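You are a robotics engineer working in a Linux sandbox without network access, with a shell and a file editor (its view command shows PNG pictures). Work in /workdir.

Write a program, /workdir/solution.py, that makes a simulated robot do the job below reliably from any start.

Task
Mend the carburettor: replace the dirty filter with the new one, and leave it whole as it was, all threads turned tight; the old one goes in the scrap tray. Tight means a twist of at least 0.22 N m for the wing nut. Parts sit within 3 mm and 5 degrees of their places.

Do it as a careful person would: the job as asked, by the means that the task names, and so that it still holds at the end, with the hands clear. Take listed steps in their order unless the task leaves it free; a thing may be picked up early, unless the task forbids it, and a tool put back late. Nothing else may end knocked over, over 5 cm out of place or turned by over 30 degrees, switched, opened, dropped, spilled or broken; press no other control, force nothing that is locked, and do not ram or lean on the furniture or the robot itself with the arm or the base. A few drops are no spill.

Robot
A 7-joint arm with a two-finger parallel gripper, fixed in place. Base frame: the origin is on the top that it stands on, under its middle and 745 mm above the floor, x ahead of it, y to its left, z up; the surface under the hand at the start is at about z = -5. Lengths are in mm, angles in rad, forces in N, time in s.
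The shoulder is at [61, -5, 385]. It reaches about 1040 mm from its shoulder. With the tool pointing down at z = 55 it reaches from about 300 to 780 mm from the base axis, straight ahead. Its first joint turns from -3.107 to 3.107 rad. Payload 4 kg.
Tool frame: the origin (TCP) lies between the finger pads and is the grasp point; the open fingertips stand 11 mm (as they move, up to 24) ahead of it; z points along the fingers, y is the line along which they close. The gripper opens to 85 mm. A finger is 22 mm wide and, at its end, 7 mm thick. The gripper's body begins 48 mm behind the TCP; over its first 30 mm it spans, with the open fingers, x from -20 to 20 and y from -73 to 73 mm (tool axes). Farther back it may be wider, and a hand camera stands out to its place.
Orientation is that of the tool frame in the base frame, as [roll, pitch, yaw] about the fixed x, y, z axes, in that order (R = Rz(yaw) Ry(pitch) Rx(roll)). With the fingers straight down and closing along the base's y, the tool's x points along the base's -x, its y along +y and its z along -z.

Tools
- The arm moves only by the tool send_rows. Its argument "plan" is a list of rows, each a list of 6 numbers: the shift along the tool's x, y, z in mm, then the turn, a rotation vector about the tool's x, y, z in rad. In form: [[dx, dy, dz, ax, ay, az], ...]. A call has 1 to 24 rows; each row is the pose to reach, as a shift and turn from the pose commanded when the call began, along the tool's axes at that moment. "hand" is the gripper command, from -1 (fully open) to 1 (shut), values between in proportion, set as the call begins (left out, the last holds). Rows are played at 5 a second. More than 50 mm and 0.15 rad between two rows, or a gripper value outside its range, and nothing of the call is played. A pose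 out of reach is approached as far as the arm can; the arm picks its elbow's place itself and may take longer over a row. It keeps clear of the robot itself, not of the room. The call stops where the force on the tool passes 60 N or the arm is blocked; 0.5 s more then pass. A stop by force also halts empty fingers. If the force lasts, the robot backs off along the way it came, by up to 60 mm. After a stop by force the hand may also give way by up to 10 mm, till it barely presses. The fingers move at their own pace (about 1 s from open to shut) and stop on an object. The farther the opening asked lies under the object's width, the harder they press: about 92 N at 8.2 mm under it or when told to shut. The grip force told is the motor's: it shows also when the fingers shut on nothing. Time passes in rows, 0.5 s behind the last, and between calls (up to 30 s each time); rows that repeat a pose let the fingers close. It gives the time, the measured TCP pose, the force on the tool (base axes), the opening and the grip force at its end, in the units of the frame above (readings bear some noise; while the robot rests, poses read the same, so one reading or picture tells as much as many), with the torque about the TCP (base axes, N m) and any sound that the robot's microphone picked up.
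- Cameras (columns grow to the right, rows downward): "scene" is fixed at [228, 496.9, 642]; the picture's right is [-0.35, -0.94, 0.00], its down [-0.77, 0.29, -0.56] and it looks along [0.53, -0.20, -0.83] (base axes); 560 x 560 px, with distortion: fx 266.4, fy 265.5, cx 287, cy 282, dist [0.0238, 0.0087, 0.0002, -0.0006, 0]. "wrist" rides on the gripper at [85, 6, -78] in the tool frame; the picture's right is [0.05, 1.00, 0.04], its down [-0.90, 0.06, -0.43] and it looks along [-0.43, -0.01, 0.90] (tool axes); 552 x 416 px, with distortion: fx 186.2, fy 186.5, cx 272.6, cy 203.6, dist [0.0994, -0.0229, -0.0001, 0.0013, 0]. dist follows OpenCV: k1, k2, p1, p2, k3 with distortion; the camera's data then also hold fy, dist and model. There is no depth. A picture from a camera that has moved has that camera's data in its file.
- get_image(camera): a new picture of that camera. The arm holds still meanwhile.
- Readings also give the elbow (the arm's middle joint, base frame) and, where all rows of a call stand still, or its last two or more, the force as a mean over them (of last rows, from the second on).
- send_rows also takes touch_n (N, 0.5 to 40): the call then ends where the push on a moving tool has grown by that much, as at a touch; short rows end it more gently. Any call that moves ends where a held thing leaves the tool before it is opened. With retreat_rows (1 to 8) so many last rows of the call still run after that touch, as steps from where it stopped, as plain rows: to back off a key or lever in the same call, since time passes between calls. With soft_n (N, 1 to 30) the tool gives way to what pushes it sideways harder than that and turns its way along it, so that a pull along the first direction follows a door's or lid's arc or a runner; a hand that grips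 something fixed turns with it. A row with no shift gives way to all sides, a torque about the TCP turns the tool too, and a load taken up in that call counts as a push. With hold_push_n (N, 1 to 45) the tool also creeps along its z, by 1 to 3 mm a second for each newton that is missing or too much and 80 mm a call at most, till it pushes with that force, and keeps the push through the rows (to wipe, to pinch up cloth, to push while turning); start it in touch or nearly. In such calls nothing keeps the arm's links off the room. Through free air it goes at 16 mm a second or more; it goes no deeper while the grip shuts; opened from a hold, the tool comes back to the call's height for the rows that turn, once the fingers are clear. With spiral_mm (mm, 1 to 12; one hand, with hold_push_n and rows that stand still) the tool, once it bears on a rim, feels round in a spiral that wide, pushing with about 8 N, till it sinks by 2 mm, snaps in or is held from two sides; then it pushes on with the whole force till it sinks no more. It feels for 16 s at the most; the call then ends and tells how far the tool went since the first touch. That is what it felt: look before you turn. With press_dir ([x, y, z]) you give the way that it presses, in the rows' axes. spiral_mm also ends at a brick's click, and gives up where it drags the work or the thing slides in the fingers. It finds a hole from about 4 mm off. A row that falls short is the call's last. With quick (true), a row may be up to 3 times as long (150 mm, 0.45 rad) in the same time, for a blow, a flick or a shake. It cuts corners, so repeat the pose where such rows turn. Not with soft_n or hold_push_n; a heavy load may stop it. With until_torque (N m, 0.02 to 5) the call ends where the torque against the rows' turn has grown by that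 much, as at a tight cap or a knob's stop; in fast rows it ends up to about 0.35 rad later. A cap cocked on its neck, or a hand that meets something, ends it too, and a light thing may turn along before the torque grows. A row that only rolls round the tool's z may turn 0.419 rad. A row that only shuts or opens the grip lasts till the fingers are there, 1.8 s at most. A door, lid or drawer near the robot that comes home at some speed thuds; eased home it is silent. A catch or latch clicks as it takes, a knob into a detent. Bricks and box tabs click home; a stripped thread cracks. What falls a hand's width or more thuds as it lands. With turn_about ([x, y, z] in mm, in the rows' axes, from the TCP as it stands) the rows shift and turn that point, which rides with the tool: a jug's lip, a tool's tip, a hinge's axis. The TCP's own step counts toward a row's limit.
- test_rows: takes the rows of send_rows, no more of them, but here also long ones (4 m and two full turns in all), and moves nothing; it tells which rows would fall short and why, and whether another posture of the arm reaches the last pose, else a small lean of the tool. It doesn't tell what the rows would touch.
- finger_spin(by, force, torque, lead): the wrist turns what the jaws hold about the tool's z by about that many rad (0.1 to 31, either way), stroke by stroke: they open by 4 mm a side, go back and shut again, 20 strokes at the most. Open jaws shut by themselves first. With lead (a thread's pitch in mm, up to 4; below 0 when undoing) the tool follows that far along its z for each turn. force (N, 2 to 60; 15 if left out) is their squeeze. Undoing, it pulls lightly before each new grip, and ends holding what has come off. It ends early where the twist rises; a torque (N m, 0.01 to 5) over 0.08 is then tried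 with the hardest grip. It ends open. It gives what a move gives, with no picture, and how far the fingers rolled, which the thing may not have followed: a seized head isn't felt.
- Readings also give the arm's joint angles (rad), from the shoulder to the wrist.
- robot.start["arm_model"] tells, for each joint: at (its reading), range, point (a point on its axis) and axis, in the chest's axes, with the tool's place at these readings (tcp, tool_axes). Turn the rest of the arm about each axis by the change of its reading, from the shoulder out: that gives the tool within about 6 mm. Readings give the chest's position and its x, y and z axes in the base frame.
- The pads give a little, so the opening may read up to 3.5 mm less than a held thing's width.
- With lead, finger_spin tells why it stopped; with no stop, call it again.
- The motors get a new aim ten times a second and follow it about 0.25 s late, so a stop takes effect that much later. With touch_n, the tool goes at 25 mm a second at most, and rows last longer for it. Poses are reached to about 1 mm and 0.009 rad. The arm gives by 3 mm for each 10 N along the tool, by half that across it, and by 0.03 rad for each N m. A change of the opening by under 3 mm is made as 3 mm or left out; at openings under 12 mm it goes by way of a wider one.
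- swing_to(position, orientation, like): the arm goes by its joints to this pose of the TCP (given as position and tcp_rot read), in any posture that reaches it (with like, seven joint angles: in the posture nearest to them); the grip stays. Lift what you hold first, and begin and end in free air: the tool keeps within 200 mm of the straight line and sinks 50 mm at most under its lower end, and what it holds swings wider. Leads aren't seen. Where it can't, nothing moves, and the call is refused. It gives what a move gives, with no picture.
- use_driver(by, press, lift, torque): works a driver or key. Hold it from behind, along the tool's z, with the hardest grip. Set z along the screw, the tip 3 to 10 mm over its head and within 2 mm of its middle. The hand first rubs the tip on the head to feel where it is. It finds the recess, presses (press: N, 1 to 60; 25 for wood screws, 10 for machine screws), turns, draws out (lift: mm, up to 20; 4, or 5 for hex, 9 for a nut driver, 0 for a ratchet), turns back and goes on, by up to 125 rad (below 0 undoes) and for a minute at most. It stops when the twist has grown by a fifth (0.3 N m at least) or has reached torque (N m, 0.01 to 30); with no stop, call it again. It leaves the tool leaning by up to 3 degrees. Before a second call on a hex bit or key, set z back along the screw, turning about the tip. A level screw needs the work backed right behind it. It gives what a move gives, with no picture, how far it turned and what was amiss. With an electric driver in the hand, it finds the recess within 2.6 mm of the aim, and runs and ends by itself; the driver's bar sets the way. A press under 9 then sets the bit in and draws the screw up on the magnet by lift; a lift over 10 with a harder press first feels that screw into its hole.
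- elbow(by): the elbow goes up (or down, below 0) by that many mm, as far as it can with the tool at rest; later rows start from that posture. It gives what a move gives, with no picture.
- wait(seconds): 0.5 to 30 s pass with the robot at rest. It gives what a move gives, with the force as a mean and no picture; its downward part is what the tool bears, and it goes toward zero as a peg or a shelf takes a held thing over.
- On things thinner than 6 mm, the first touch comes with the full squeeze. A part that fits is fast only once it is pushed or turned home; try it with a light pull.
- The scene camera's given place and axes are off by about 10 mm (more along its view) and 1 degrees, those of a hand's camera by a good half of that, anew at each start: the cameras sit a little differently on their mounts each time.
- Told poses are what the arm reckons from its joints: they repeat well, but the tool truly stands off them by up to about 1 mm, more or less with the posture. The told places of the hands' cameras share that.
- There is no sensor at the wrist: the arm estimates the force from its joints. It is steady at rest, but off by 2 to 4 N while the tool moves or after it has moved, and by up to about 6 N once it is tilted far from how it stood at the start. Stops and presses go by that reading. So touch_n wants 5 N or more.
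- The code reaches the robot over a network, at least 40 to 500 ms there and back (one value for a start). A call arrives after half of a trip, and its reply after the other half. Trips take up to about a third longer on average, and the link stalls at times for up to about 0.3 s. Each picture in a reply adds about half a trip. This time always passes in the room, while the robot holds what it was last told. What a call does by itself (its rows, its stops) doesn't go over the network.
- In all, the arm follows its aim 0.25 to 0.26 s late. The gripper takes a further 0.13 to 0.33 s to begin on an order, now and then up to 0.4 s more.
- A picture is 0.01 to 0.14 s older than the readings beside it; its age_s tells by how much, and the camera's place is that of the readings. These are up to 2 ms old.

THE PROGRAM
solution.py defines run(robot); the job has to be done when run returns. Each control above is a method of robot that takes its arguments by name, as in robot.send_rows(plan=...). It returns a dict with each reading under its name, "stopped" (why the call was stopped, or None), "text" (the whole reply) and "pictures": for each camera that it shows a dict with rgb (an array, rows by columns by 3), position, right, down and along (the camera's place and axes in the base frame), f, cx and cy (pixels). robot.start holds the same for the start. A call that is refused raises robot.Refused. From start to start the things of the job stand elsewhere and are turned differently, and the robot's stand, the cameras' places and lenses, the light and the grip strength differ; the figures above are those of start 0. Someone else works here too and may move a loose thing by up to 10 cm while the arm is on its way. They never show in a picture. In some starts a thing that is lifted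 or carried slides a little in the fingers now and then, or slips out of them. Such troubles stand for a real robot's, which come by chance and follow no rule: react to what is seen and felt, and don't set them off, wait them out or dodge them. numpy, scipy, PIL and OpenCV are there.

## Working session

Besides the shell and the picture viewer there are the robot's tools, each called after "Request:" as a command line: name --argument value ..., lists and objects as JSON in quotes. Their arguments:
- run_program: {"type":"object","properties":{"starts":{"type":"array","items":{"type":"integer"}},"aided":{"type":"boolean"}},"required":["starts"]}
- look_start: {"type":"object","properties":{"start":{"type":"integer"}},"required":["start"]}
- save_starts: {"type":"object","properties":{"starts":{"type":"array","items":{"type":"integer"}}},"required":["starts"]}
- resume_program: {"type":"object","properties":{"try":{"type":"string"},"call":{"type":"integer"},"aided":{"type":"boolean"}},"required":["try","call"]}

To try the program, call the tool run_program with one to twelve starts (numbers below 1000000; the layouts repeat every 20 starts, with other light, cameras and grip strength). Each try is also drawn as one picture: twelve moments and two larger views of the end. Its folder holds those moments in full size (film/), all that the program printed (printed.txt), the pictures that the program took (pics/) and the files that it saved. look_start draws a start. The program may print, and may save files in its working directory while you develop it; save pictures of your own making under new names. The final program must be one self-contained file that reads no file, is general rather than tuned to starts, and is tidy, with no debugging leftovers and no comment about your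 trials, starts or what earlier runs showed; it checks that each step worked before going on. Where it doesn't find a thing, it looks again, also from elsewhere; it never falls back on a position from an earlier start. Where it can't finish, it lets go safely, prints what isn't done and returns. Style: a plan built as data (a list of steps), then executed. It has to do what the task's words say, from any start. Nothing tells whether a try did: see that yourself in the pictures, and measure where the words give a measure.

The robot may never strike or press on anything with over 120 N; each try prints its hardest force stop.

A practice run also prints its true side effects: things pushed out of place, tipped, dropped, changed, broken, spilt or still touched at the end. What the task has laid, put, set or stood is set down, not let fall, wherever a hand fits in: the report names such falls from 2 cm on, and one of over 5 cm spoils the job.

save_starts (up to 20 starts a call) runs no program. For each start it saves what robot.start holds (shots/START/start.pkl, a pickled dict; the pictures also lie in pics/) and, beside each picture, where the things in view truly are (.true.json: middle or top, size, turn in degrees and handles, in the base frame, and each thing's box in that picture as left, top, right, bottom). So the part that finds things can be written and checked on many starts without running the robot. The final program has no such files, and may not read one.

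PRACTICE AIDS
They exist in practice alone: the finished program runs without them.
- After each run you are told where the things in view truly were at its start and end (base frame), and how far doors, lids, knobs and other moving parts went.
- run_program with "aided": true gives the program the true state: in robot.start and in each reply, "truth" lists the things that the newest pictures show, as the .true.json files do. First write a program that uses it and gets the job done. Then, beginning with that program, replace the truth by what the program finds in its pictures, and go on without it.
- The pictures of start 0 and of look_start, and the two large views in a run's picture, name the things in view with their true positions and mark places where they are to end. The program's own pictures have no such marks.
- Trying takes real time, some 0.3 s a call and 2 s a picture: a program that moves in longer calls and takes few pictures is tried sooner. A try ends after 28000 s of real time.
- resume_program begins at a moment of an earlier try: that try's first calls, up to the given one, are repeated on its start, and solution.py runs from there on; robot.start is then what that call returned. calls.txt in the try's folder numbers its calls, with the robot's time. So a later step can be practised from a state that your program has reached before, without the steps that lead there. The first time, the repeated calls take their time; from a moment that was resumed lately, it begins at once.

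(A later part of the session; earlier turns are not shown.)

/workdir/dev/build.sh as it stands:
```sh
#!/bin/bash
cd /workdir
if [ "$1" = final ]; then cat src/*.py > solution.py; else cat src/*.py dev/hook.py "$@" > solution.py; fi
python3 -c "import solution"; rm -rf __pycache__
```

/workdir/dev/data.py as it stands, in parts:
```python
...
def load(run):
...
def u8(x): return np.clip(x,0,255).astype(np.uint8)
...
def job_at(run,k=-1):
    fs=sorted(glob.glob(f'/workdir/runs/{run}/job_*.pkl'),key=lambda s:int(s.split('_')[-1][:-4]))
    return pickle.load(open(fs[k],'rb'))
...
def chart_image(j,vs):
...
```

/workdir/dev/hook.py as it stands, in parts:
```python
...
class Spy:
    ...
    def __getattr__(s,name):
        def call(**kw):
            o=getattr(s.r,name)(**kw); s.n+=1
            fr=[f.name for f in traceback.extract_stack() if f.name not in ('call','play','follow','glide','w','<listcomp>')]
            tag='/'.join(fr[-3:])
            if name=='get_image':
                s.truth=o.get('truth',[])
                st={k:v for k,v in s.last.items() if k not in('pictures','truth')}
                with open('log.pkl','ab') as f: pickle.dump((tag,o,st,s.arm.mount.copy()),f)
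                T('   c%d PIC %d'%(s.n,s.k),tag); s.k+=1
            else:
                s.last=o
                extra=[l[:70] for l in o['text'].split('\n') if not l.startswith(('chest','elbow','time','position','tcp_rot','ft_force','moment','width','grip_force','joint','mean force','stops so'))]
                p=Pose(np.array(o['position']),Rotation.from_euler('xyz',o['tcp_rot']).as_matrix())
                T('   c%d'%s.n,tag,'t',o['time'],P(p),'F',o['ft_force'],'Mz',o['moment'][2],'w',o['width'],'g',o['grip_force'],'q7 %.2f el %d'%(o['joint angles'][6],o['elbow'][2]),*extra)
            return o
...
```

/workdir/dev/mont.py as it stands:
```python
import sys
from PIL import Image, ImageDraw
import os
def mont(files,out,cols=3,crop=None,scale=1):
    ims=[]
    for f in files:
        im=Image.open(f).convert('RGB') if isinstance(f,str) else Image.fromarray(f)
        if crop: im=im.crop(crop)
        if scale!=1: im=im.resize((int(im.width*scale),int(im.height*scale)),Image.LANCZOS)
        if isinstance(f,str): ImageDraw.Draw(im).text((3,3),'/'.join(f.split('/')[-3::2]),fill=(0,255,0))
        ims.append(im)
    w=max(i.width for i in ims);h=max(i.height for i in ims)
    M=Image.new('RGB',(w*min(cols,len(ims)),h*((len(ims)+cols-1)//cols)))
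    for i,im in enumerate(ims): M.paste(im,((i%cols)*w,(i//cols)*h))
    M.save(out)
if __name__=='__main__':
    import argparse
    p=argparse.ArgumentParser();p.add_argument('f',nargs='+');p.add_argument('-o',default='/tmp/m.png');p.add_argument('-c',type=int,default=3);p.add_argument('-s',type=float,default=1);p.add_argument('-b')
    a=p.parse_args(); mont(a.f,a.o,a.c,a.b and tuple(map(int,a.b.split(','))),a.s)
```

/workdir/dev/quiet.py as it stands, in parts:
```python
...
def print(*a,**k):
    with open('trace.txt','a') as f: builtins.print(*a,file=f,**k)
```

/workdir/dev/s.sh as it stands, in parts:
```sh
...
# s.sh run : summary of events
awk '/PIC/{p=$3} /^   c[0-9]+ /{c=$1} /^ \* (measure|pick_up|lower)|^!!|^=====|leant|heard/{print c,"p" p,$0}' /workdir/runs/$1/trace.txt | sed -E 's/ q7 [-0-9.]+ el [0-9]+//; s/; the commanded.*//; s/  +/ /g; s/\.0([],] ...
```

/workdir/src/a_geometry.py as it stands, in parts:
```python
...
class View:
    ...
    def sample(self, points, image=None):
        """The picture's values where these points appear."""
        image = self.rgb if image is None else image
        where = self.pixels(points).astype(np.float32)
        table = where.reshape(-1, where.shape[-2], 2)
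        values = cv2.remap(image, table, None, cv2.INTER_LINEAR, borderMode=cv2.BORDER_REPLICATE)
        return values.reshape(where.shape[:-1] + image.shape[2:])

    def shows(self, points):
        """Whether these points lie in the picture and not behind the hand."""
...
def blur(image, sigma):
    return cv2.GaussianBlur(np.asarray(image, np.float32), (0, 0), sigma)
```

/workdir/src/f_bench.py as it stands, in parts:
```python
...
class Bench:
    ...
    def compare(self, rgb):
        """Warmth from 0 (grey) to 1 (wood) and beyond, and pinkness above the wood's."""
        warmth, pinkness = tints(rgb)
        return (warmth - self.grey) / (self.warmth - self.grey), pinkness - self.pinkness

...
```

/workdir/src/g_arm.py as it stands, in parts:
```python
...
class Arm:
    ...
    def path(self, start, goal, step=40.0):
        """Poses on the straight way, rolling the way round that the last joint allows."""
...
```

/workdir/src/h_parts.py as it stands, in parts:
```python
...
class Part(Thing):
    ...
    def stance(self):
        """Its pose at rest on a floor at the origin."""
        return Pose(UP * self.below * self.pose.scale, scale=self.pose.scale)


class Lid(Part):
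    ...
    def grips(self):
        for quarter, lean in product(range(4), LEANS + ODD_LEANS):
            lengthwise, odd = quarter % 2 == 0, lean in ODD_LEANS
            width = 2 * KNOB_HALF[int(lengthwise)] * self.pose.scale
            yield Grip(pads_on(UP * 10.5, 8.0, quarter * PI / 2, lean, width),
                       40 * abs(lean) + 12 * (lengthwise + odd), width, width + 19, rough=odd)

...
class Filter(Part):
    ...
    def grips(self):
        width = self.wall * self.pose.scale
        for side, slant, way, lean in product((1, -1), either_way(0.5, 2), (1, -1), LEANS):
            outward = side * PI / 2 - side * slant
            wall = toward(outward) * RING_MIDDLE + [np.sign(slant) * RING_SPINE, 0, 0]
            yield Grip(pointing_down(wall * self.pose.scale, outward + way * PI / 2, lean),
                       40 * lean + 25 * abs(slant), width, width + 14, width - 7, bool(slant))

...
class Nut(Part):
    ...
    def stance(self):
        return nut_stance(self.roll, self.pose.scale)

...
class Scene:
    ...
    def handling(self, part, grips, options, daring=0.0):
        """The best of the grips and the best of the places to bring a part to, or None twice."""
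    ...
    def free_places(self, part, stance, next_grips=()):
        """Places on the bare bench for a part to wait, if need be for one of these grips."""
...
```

View /workdir/runs/041_start135/film.png

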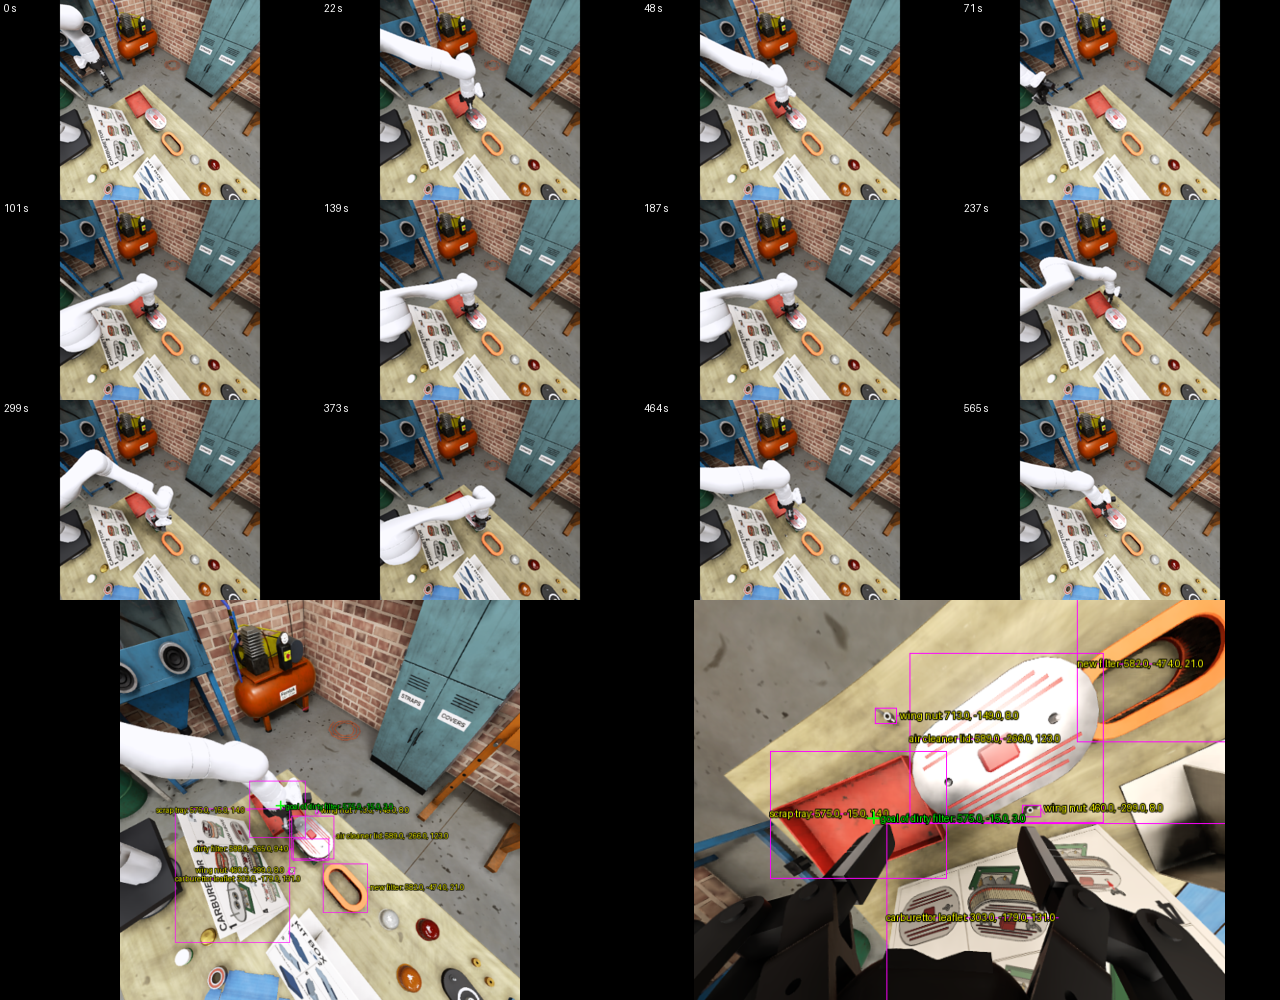

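View /workdir/runs/041_start130/film.png

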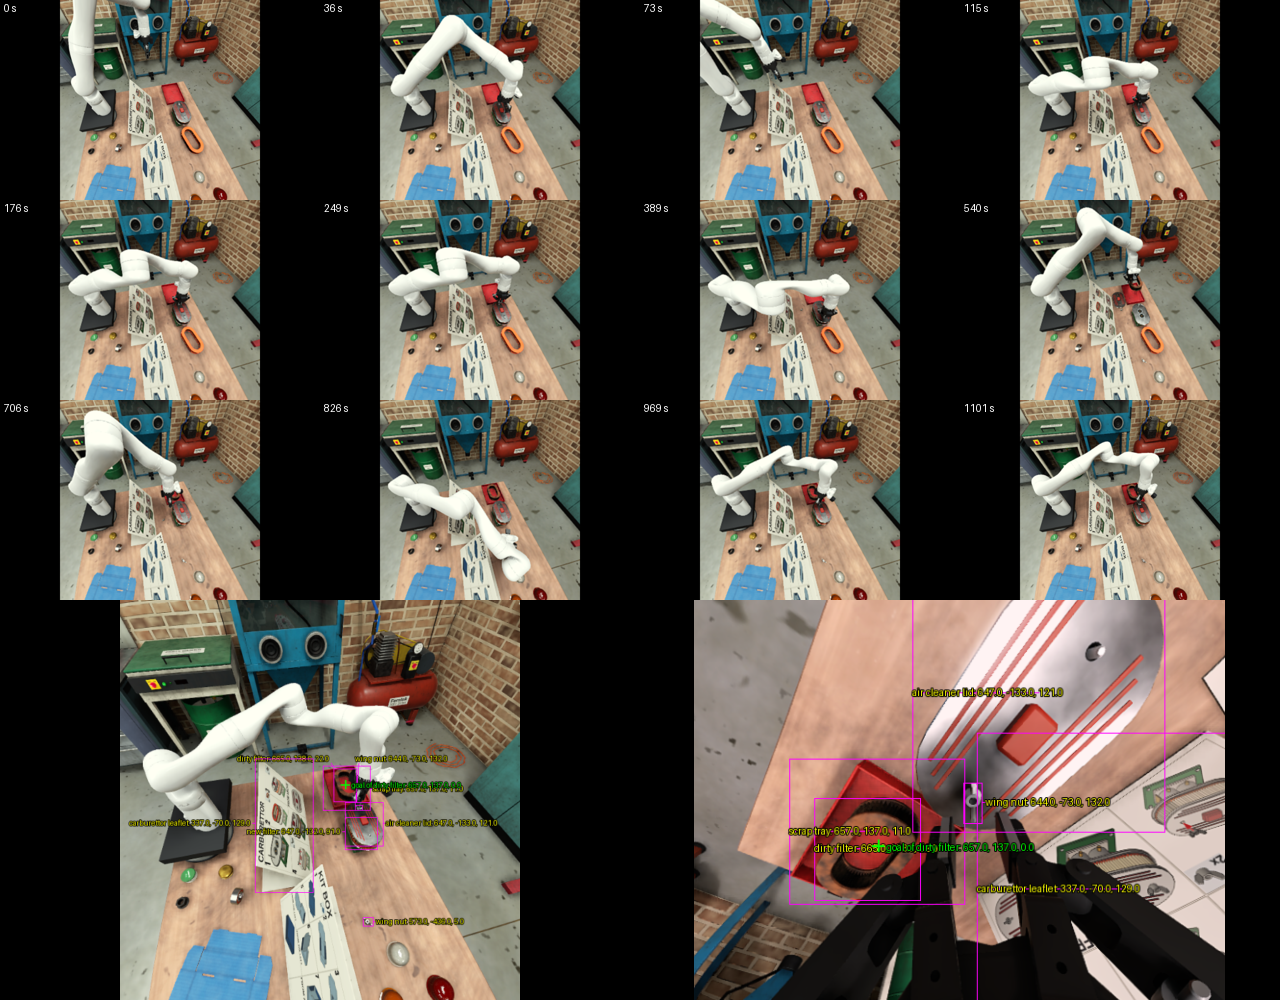

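```bash
cd /workdir; tail -90 runs/041_start130/calls.txt | tr '\n' ';'; ls runs/*/log.pkl | wc -l; ls runs/*/log.pkl | sed 's/runs.//; s/.log.pkl//' | tr '\n' ' '; ls shots | tr '\n' ' '; nproc
```

```text
452 944.2 s send_rows;453 946.9 s send_rows;454 947.9 s send_rows;455 950.1 s send_rows;456 951.6 s send_rows;457 953.8 s send_rows;458 955.9 s send_rows;459 957.4 s send_rows;460 959.0 s send_rows;461 959.2 s get_image;462 961.5 s send_rows;463 962.6 s send_rows;464 964.6 s send_rows;465 967.2 s send_rows;466 969.3 s send_rows;467 970.7 s send_rows;468 973.0 s send_rows;469 974.0 s send_rows;470 976.0 s send_rows;471 977.9 s send_rows;472 979.7 s send_rows;473 979.9 s get_image;474 982.1 s send_rows;475 983.1 s send_rows;476 984.6 s send_rows;477 985.7 s send_rows;478 988.4 s send_rows;479 991.0 s send_rows;480 992.3 s send_rows;481 994.3 s send_rows;482 995.4 s send_rows;483 996.5 s send_rows;484 997.6 s send_rows;485 999.9 s send_rows;486 1000.9 s send_rows;487 1002.5 s send_rows;488 1002.7 s get_image;489 1007.3 s send_rows;490 1008.4 s send_rows;491 1009.2 s send_rows;492 1010.1 s send_rows;493 1012.4 s send_rows;494 1013.8 s send_rows;495 1013.9 s get_image;496 1017.4 s send_rows;497 1019.1 s send_rows;498 1019.2 s get_image;499 1024.4 s send_rows;500 1025.4 s send_rows;501 1025.6 s get_image;502 1028.3 s send_rows;503 1030.4 s send_rows;504 1032.1 s send_rows;505 1032.3 s get_image;506 1035.0 s send_rows;507 1036.0 s send_rows;508 1038.1 s send_rows;509 1038.2 s get_image;510 1040.5 s send_rows;511 1041.8 s send_rows;512 1046.0 s send_rows;513 1048.7 s send_rows;514 1055.1 s send_rows;515 1056.4 s send_rows;516 1058.6 s send_rows;517 1059.7 s send_rows;518 1062.5 s send_rows;519 1064.0 s send_rows;520 1065.6 s send_rows;521 1065.7 s get_image;522 1068.0 s send_rows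;523 1069.1 s send_rows;524 1072.1 s send_rows;525 1073.2 s send_rows;526 1075.8 s send_rows;527 1076.8 s send_rows;528 1078.9 s send_rows;529 1080.5 s send_rows;530 1082.9 s send_rows;531 1084.8 s send_rows;532 1085.8 s send_rows;533 1087.6 s send_rows;534 1087.8 s get_image;535 1090.1 s send_rows;536 1091.1 s send_rows;537 1093.0 s send_rows;538 1095.6 s send_rows;539 1097.6 s send_rows;540 1098.9 s send_rows;541 1101.3 s send_rows;35
002_start0 003_start0 004_start0 005_start0 006_start0 007_start0 008_start0 009_start0 010_start1 010_start10 010_start16 010_start4 010_start5 010_start6 011_start11 011_start12 011_start13 011_start14 011_start15 011_start17 011_start18 011_start19 011_start2 011_start7 011_start8 011_start9 013_start6 015_start0 016_start0 019_start19 021_start19 028_start56 035_start128 038_start128 039_start128 0 1 10 11 12 122 128 13 14 15 16 17 18 19 2 3 4 5 6 7 8 9 2
```

```bash
cd /workdir; cat > dev/x6.py <<'E'
def run(robot):
    r=robot.wait(seconds=0.5)
    builtins.print(r['joint angles'],r['position'],r['tcp_rot'],r['elbow'])
    builtins.print(robot.start.get('text','')[:600])
    if 'arm_model' in robot.start: builtins.print(robot.start['arm_model'])
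E
dev/build.sh dev/x6.py; python3 -c "
import pickle
s=pickle.load(open('shots/0/start.pkl','rb')); print(s['arm_model'])"
```

```text
{'at': [0.24051, 0.50178, -0.44977, 1.3563, 0.21572, 1.33256, 2.44643], 'range': [[-3.05433, 3.05433], [-2.19911, 2.19911], [-3.05433, 3.05433], [0.03491, 2.53073], [-3.05433, 3.05433], [-2.04204, 2.04204], [-3.05433, 3.05433]], 'point': [[60.0, 0.0, -128.3], [61.3, -5.2, 0.0], [161.1, 12.7, 184.5], [255.6, 41.8, 370.3], [407.7, 176.1, 322.3], [486.8, 242.0, 297.2], [486.4, 242.2, 129.8]], 'axis': [[0.0, 0.0, 1.0], [-0.2381, 0.9712, 0.0], [-0.4671, -0.1145, -0.8768], [-0.5847, 0.7839, 0.2091], [-0.7475, -0.6207, 0.2366], [-0.6386, 0.7696, 0.0012], [0.0013, -0.0005, 1.0]], 'slides': [False, False, False, False, False, False, False], 'tcp': [486.2, 242.3, -12.3], 'tool_axes': [[-1.0, 0.0025, 0.0013], [0.0025, 1.0, 0.0005], [-0.0013, 0.0005, -1.0]]}
```

Request:
resume_program --try "041_start130" --call 538

```text
start 130: the program ran to its end; ended at 1097 s after 1 calls; force stops 0; side effects: none; picture: runs/042_start130/film.png
truly, at the start (base frame, mm): new filter middle [671.0, -323.0, 19.0], turned -76.0 degrees; air cleaner lid middle [646.0, -132.0, 121.0], turned 92.0 degrees; wing nut middle [648.0, -192.0, 127.0], turned -83.0 degrees; wing nut middle [644.0, -73.0, 126.0], turned 92.0 degrees; dirty filter middle [646.0, -132.0, 91.0], turned 92.0 degrees; scrap tray top [656.0, 137.0, 0.0], turned 91.0 degrees; scrap tray middle [656.0, 137.0, 11.0], turned 91.0 degrees
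truly, at the end (base frame, mm): new filter middle [647.0, -132.0, 91.0], turned 92.0 degrees; air cleaner lid middle [647.0, -133.0, 121.0], turned 92.0 degrees; wing nut middle [573.0, -436.0, 5.0], turned -50.0 degrees; wing nut middle [644.0, -73.0, 132.0], turned 134.0 degrees; dirty filter middle [665.0, 138.0, 22.0], turned -89.0 degrees; scrap tray top [657.0, 137.0, 0.0], turned 91.0 degrees; scrap tray middle [657.0, 137.0, 11.0], turned 91.0 degrees; carburettor leaflet middle [337.0, -70.0, 129.0], turned 88.0 degrees
truly, parts that move: blue kit box left front ear turns from 90 (shut) to 0 (open) degrees: -0 at the start, -0 to -0 on the way, -0 at the end; blue kit box inner wall turns from 90 (shut) to 0 (open) degrees: 0 at the start, 0 to 0 on the way, 0 at the end; blue kit box wall top turns from 90 (shut) to 0 (open) degrees: -0 at the start, -0 to -0 on the way, -0 at the end; blue kit box front wall turns from 90 (shut) to 0 (open) degrees: -0 at the start, -0 to -0 on the way, -0 at the end; blue kit box left side turns from 90 (shut) to 0 (open) degrees: 0 at the start, 0 to 0 on the way, 0 at the end
[0.445, 1.457, 1.67, 1.311, 1.656, -1.688, -2.991] [644.9, -73.0, 149.5] [3.142, -0.007, -0.728] [443.2, 168.9, 426.1]
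time: 1095.6
position: [644.8, -73.0, 149.3]
tcp_rot: [3.142, -0.007, -0.728]
ft_force: [0.6, -0.1, -0.7]
moment: [-0.07, 0.03, 0.13]
width: 44.3
grip_force: 0.0
joint angles: [0.445, 1.457, 1.67, 1.312, 1.656, -1.688, -2.991]
elbow: [443.2, 168.9, 426.1]
joints allow a turn about the tool's z of: [0.0, -6.109]
chest position: [-0.0, -0.1, 384.8]
chest axes: [[1.0, 0.0, 0.0], [0.0, 1.0, 0.0], [0.0, 0.0, 1.0]]
{'at': [0.5311, 0.48695, -0.17942, 1.38108, 0.08587, 1.28072, 2.42199], 'range': [[-3.05433, 3.05433], [-2.19911, 2.19911], [-3.05433, 3.05433], [0.03491, 2.53073], [-3.05433, 3.05433], [-2.04204, 2.04204], [-3.05433, 3.05433]], 'point': [[60.0, 0.0, -128.3], [62.7, -4.6, 0.0], [150.8, 39.7, 186.0], [231.7, 94.5, 372.4], [378.5, 230.3, 313.5], [455.0, 297.0, 283.2], [454.8, 297.4, 115.8]], 'axis': [[0.0, 0.0, 1.0], [-0.5065, 0.8623, 0.0], [-0.4035, -0.237, -0.8838], [-0.6343, 0.7685, 0.0835], [-0.7237, -0.6283, 0.2854], [-0.6553, 0.7553, 0.0013], [0.0004, -0.0014, 1.0]], 'slides': [False, False, False, False, False, False, False], 'tcp': [454.8, 297.6, -26.3], 'tool_axes': [[-1.0, 0.005, 0.0004], [0.005, 1.0, 0.0014], [-0.0004, 0.0014, -1.0]]}
```

```bash
cd /workdir; cat > /tmp/p1.py <<'E'
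import re,glob,numpy as np
pat=re.compile(r'^   c(\d+) (\S+) t \S+ \[\s*(\S+)\s+(\S+)\s+(\S+?)\s*\] y(\S+) t(\S+) .* q7 (\S+) el (\d+)')
wrap=lambda a:(a+np.pi)%(2*np.pi)-np.pi
allo=[]
for f in sorted(glob.glob('runs/0[2-4]*/trace.txt')):
    R=[]
    for l in open(f):
        m=pat.match(l)
        if m:
            x,y,z,yaw,t,q7,el=map(float,m.groups()[2:])
            R.append((wrap(q7-(np.radians(yaw)-np.arctan2(y,x-60))),el,t,q7))
    if len(R)>300:
        R=np.array(R); allo.append(R)
        print(f[5:-10],len(R),'off %.2f..%.2f'%(R[:,0].min(),R[:,0].max()),'el min %d'%R[:,1].min(),'q7 %.2f'%np.abs(R[:,3]).max(),end=' | ')
A=np.vstack(allo); print(); print(np.percentile(np.abs(A[:,0]),[50,75,90,95,99,99.9]),np.percentile(A[:,1],[0,0.1,1,5,10,25,50]))
E
python3 /tmp/p1.py
cat > dev/x6.py <<'E'
PLAN=PLAN[:7]
ATTEMPTS=1
E
sed -i "s/'q7 %.2f el %d'%(o\['joint angles'\]\[6\],o\['elbow'\]\[2\])/'q7 %.2f el %d'%(o['joint angles'][6],o['elbow'][2]),'Q'+','.join('%.2f'%q for q in o['joint angles'][:6])/" dev/hook.py; sed -i 's/s\/ q7 \[-0-9.\]+ el \[0-9\]+\/\//s\/ q7 [-0-9.]+ el [0-9]+( Q[^ ]+)?\/\//' dev/s.sh; cat dev/s.sh; dev/build.sh dev/x6.py
```

```text
020_start19 357 off -1.08..0.59 el min 389 q7 2.45 | 022_start12 728 off -1.37..1.18 el min 317 q7 2.72 | 022_start17 464 off -0.87..0.98 el min 448 q7 2.44 | 022_start4 339 off -1.14..0.59 el min 400 q7 2.03 | 024_start20 436 off -1.14..0.81 el min 412 q7 2.75 | 024_start21 386 off -1.15..0.67 el min 404 q7 2.65 | 024_start22 463 off -0.95..0.58 el min 393 q7 2.94 | 024_start23 462 off -1.09..0.67 el min 408 q7 2.73 | 024_start24 451 off -0.98..0.52 el min 419 q7 2.84 | 024_start25 405 off -0.98..0.64 el min 410 q7 2.66 | 024_start26 411 off -0.75..0.51 el min 395 q7 2.42 | 024_start27 518 off -1.06..0.72 el min 409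 q7 3.05 | 024_start28 384 off -1.05..0.63 el min 432 q7 2.63 | 024_start29 438 off -1.03..0.93 el min 409 q7 2.82 | 025_start30 454 off -0.94..0.59 el min 426 q7 2.58 | 025_start31 403 off -1.24..0.76 el min 402 q7 2.74 | 025_start32 429 off -1.05..0.69 el min 429 q7 2.74 | 025_start33 412 off -0.86..0.51 el min 382 q7 2.52 | 025_start34 485 off -1.07..0.71 el min 394 q7 2.72 | 025_start35 395 off -0.95..0.61 el min 415 q7 2.61 | 025_start36 415 off -0.96..0.60 el min 362 q7 2.60 | 025_start37 424 off -1.12..1.16 el min 411 q7 2.80 | 025_start38 574 off -1.14..0.75 el min 426 q7 2.68 | 025_start39 416 off -1.17..0.63 el min 435 q7 2.62 | 026_start43 345 off -1.04..0.68 el min 442 q7 2.49 | 026_start45 304 off -0.83..0.81 el min 442 q7 2.76 | 026_start47 346 off -3.02..0.72 el min 468 q7 3.05 | 027_start41 310 off -1.02..0.66 el min 452 q7 2.36 | 032_start112 466 off -1.16..0.68 el min 408 q7 2.86 | 032_start113 473 off -0.98..0.57 el min 396 q7 2.53 | 032_start60 453 off -1.16..0.62 el min 440 q7 3.02 | 032_start61 391 off -1.28..0.62 el min 435 q7 2.61 | 032_start62 445 off -1.10..0.58 el min 387 q7 2.69 | 032_start63 464 off -1.30..0.66 el min 421 q7 2.71 | 032_start64 464 off -1.12..0.58 el min 412 q7 2.77 | 032_start65 405 off -1.15..0.61 el min 390 q7 2.59 | 032_start66 406 off -0.95..0.48 el min 372 q7 2.36 | 032_start67 458 off -1.32..0.70 el min 391 q7 2.89 | 032_start68 432 off -1.21..0.64 el min 394 q7 2.85 | 032_start69 455 off -1.32..0.71 el min 412 q7 2.80 | 
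[0.52837328 0.6432838  0.78051108 0.84597104 1.03314716 1.26704421] [317.    386.265 415.    443.    467.    514.    582.   ]
#!/bin/bash
# s.sh run : summary of events
awk '/PIC/{p=$3} /^   c[0-9]+ /{c=$1} /^ \* (measure|pick_up|lower)|^!!|^=====|leant|heard/{print c,"p" p,$0}' /workdir/runs/$1/trace.txt | sed -E 's/ q7 [-0-9.]+ el [0-9]+( Q[^ ]+)?//; s/; the commanded.*//; s/  +/ /g; s/\.0([],])/\1/g; s/ d \[[^]]*\]| d None//; s/ wing nut//; s/\* //' | cut -c1-150
```

Request:
run_program --starts '[135]' --aided true

```text
start 135: the program ran to its end; ended at 428 s after 198 calls; force stops 0; side effects: none; picture: runs/043_start135/film.png
truly, at the start (base frame, mm): new filter middle [582.0, -474.0, 21.0], turned -87.0 degrees; air cleaner lid middle [588.0, -265.0, 123.0], turned 94.0 degrees; wing nut middle [592.0, -324.0, 128.0], turned 94.0 degrees; wing nut middle [584.0, -207.0, 130.0], turned 122.0 degrees; dirty filter middle [588.0, -265.0, 94.0], turned 94.0 degrees; scrap tray top [575.0, -15.0, 3.0], turned 86.0 degrees; scrap tray middle [575.0, -15.0, 14.0], turned 86.0 degrees; carburettor leaflet middle [303.0, -179.0, 131.0], turned 85.0 degrees
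truly, at the end (base frame, mm): new filter middle [582.0, -474.0, 21.0], turned -87.0 degrees; air cleaner lid middle [589.0, -266.0, 123.0], turned 94.0 degrees; wing nut middle [459.0, -299.0, 8.0], turned 100.0 degrees; wing nut middle [714.0, -150.0, 8.0], turned -154.0 degrees; dirty filter middle [588.0, -265.0, 94.0], turned 94.0 degrees; scrap tray top [575.0, -15.0, 3.0], turned 86.0 degrees; carburettor leaflet middle [303.0, -179.0, 131.0], turned 85.0 degrees; scrap tray middle [575.0, -15.0, 14.0], turned 86.0 degrees
truly, parts that move: blue kit box inner wall turns from 90 (shut) to 0 (open) degrees: 0 at the start, 0 to 0 on the way, 0 at the end; blue kit box left front ear turns from 90 (shut) to 0 (open) degrees: -0 at the start, -0 to -0 on the way, -0 at the end; blue kit box wall top turns from 90 (shut) to 0 (open) degrees: 0 at the start, 0 to 0 on the way, 0 at the end; blue kit box front wall turns from 90 (shut) to 0 (open) degrees: -0 at the start, -0 to -0 on the way, -0 at the end; blue kit box right front ear turns from 90 (shut) to 0 (open) degrees: 0 at the start, 0 to 0 on the way, 0 at the end; blue kit box left side turns from 90 (shut) to 0 (open) degrees: 0 at the start, 0 to 0 on the way, 0 at the end
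take off the lid: the hand has no room or reach for the lid
Not done: take off the lid.
```

```bash
cd /workdir; ls runs/043_start135; cat > /tmp/p2.py <<'E'
import sys; sys.path.insert(0,'/workdir/dev')
from data import *
r='043_start135'; vs=load('/workdir/runs/'+r); j=job_at(r)
cv2.imwrite('/tmp/m.png',cv2.resize(chart_image(j,vs),None,fx=1.6,fy=1.6)[...,::-1])
sc=j.scene
for drop in ([],j.nuts[:1],j.nuts[1:],j.nuts):
    keep=sc.things; sc.things=[t for t in keep if t not in drop]
    pl=sc.free_places(j.lid,j.lid.stance()); g,goal=sc.handling(j.lid,j.lid.grips(),pl)
    print(len(drop),sum(len(p.shifts) for p in pl),goal and (goal.p,np.degrees(goal.yaw)))
    sc.things=keep
E
python3 /tmp/p2.py; grep -o 'el [0-9]* Q.*' runs/043_start135/trace.txt | awk 'NR%12==0' | cut -c1-60
```

```text
calls.txt
film
film.png
job_0.pkl
job_114.pkl
job_194.pkl
job_27.pkl
job_3.pkl
job_42.pkl
job_48.pkl
log.pkl
pics
printed.txt
solution.py
trace.txt
0 0 None
1 0 None
1 14 (array([ 471.74, -309.76,    7.02]), np.float64(-86.08973779056008))
2 14 (array([ 471.74, -309.76,    7.02]), np.float64(-86.08973779056008))
el 654 Q-0.51,0.88,-0.09,1.23,0.09,1.04
el 750 Q-0.90,0.52,0.17,1.51,-0.11,0.88
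el 573 Q-0.84,1.12,-1.00,1.36,0.96,1.18
el 588 Q-0.82,1.08,-0.92,1.37,0.89,1.13
el 582 Q-0.83,1.10,-0.96,1.37,0.93,1.15
el 611 Q0.05,0.99,0.84,1.41,-0.78,1.08
el 472 Q-0.45,1.37,-0.74,0.84,0.82,1.15
el 650 Q-0.88,0.90,-0.67,1.41,0.59,1.04
el 539 Q-0.12,1.18,1.08,1.15,-1.00,1.32
el 527 Q-0.94,1.24,-1.09,1.09,1.04,1.33
el 530 Q-0.94,1.23,-1.08,1.09,1.03,1.33
el 532 Q-0.94,1.23,-1.06,1.09,1.01,1.32
el 672 Q-0.99,0.83,-0.56,1.63,0.55,0.85
el 703 Q-0.77,0.72,-0.46,1.58,0.37,0.93
```

View /tmp/m.png

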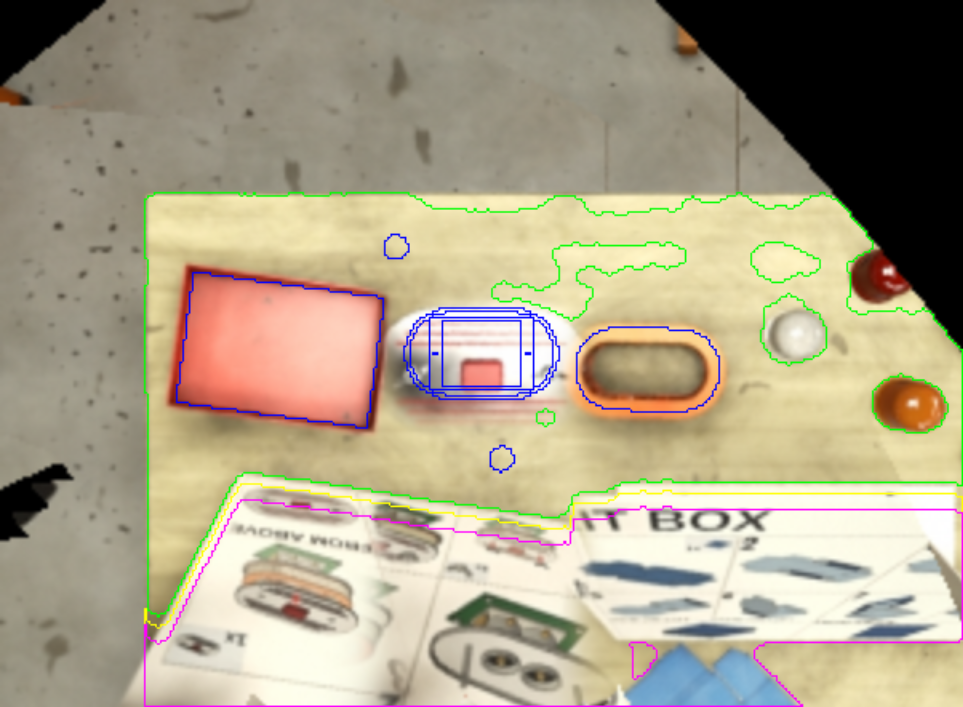

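```bash
cd /workdir; cat > /tmp/p3.py <<'E'
import sys; sys.path.insert(0,'/workdir/dev')
from data import *
r='043_start135'; vs=load('/workdir/runs/'+r); j=job_at(r); B=j.scene.bench
print(B.grey,B.warmth,B.pinkness,B.colour)
sv=[v for v in vs if 'survey_bench' in v.tag]; ims=[]
for v in sv[:3]:
    c=v.sample(B.points,blur(v.rgb,1.0)); w,p=B.compare(c); s=v.shows(B.points)
    ims.append(cv2.resize(u8(c*s[...,None])[::-1],None,fx=1.5,fy=1.5))
    ims.append(cv2.resize(cv2.applyColorMap(u8(w/1.24*255),cv2.COLORMAP_JET)[::-1,:,::-1]*s[::-1,:,None],None,fx=1.5,fy=1.5))
    ims.append(cv2.resize(cv2.applyColorMap(u8(p/0.4*255+128),cv2.COLORMAP_JET)[::-1,:,::-1]*s[::-1,:,None],None,fx=1.5,fy=1.5))
    for x,y in ((130,110),(200,120),(0,190),(0,260),(-100,-250),(400,20),(0,-130)):
        i,k=int(110+y/4),int(150+x/4); print((x,y),c[i,k].round(),'%.2f %.2f'%(w[i,k],p[i,k]),end='; ')
    print()
mont(ims,'/tmp/m.png',3)
E
python3 /tmp/p3.py
```

```text
0.1254653 0.38184547 -0.22198772 [214.95 198.2  145.77]
(130, 110) [240. 228. 177.] 0.68 0.02; (200, 120) [255. 248. 200.] 0.45 0.04; (0, 190) [244. 232. 180.] 0.68 0.02; (0, 260) [161. 155. 136.] 0.14 0.12; (-100, -250) [27. 22. 18.] 0.91 0.24; (400, 20) [126. 121. 107.] 0.13 0.13; (0, -130) [221. 206. 153.] 0.92 -0.00; 
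(130, 110) [238. 226. 178.] 0.62 0.04; (200, 120) [255. 245. 200.] 0.43 0.06; (0, 190) [241. 229. 179.] 0.65 0.03; (0, 260) [153. 148. 131.] 0.10 0.14; (-100, -250) [106.  94.  80.] 0.60 0.18; (400, 20) [214. 208. 185.] 0.06 0.14; (0, -130) [201. 185. 132.] 1.10 -0.02; 
(130, 110) [240. 229. 178.] 0.66 0.03; (200, 120) [255. 246. 200.] 0.44 0.05; (0, 190) [243. 230. 177.] 0.73 0.01; (0, 260) [152. 148. 132.] 0.06 0.14; (-100, -250) [231. 224. 204.] -0.01 0.16; (400, 20) [238. 233. 218.] -0.14 0.17; (0, -130) [173. 157. 108.] 1.31 -0.05; 
```

View /tmp/m.png

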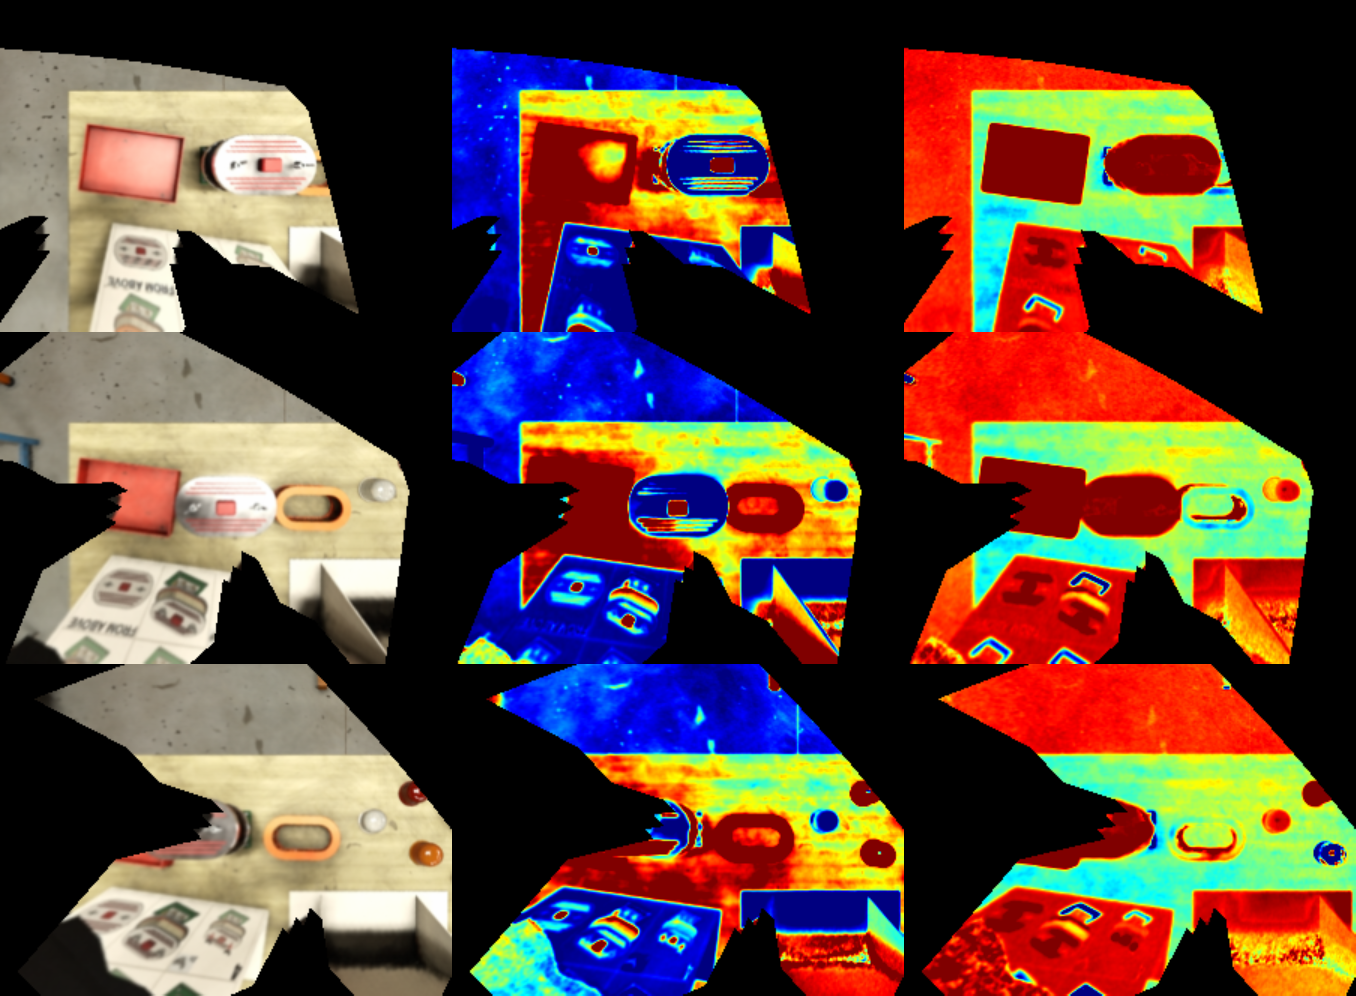

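```bash
cd /workdir; cat > dev/x6.py <<'E'
PLAN=PLAN[:4]+[("end",lambda job:None)]
def print(*a):
    if 'replaced' not in a[0]: builtins.print(*a)
E
dev/build.sh dev/x6.py; du -sh runs; df -h . | tail -1
```

```text
13G	runs
/dev/vda        252G   15G   68G  18% /
```

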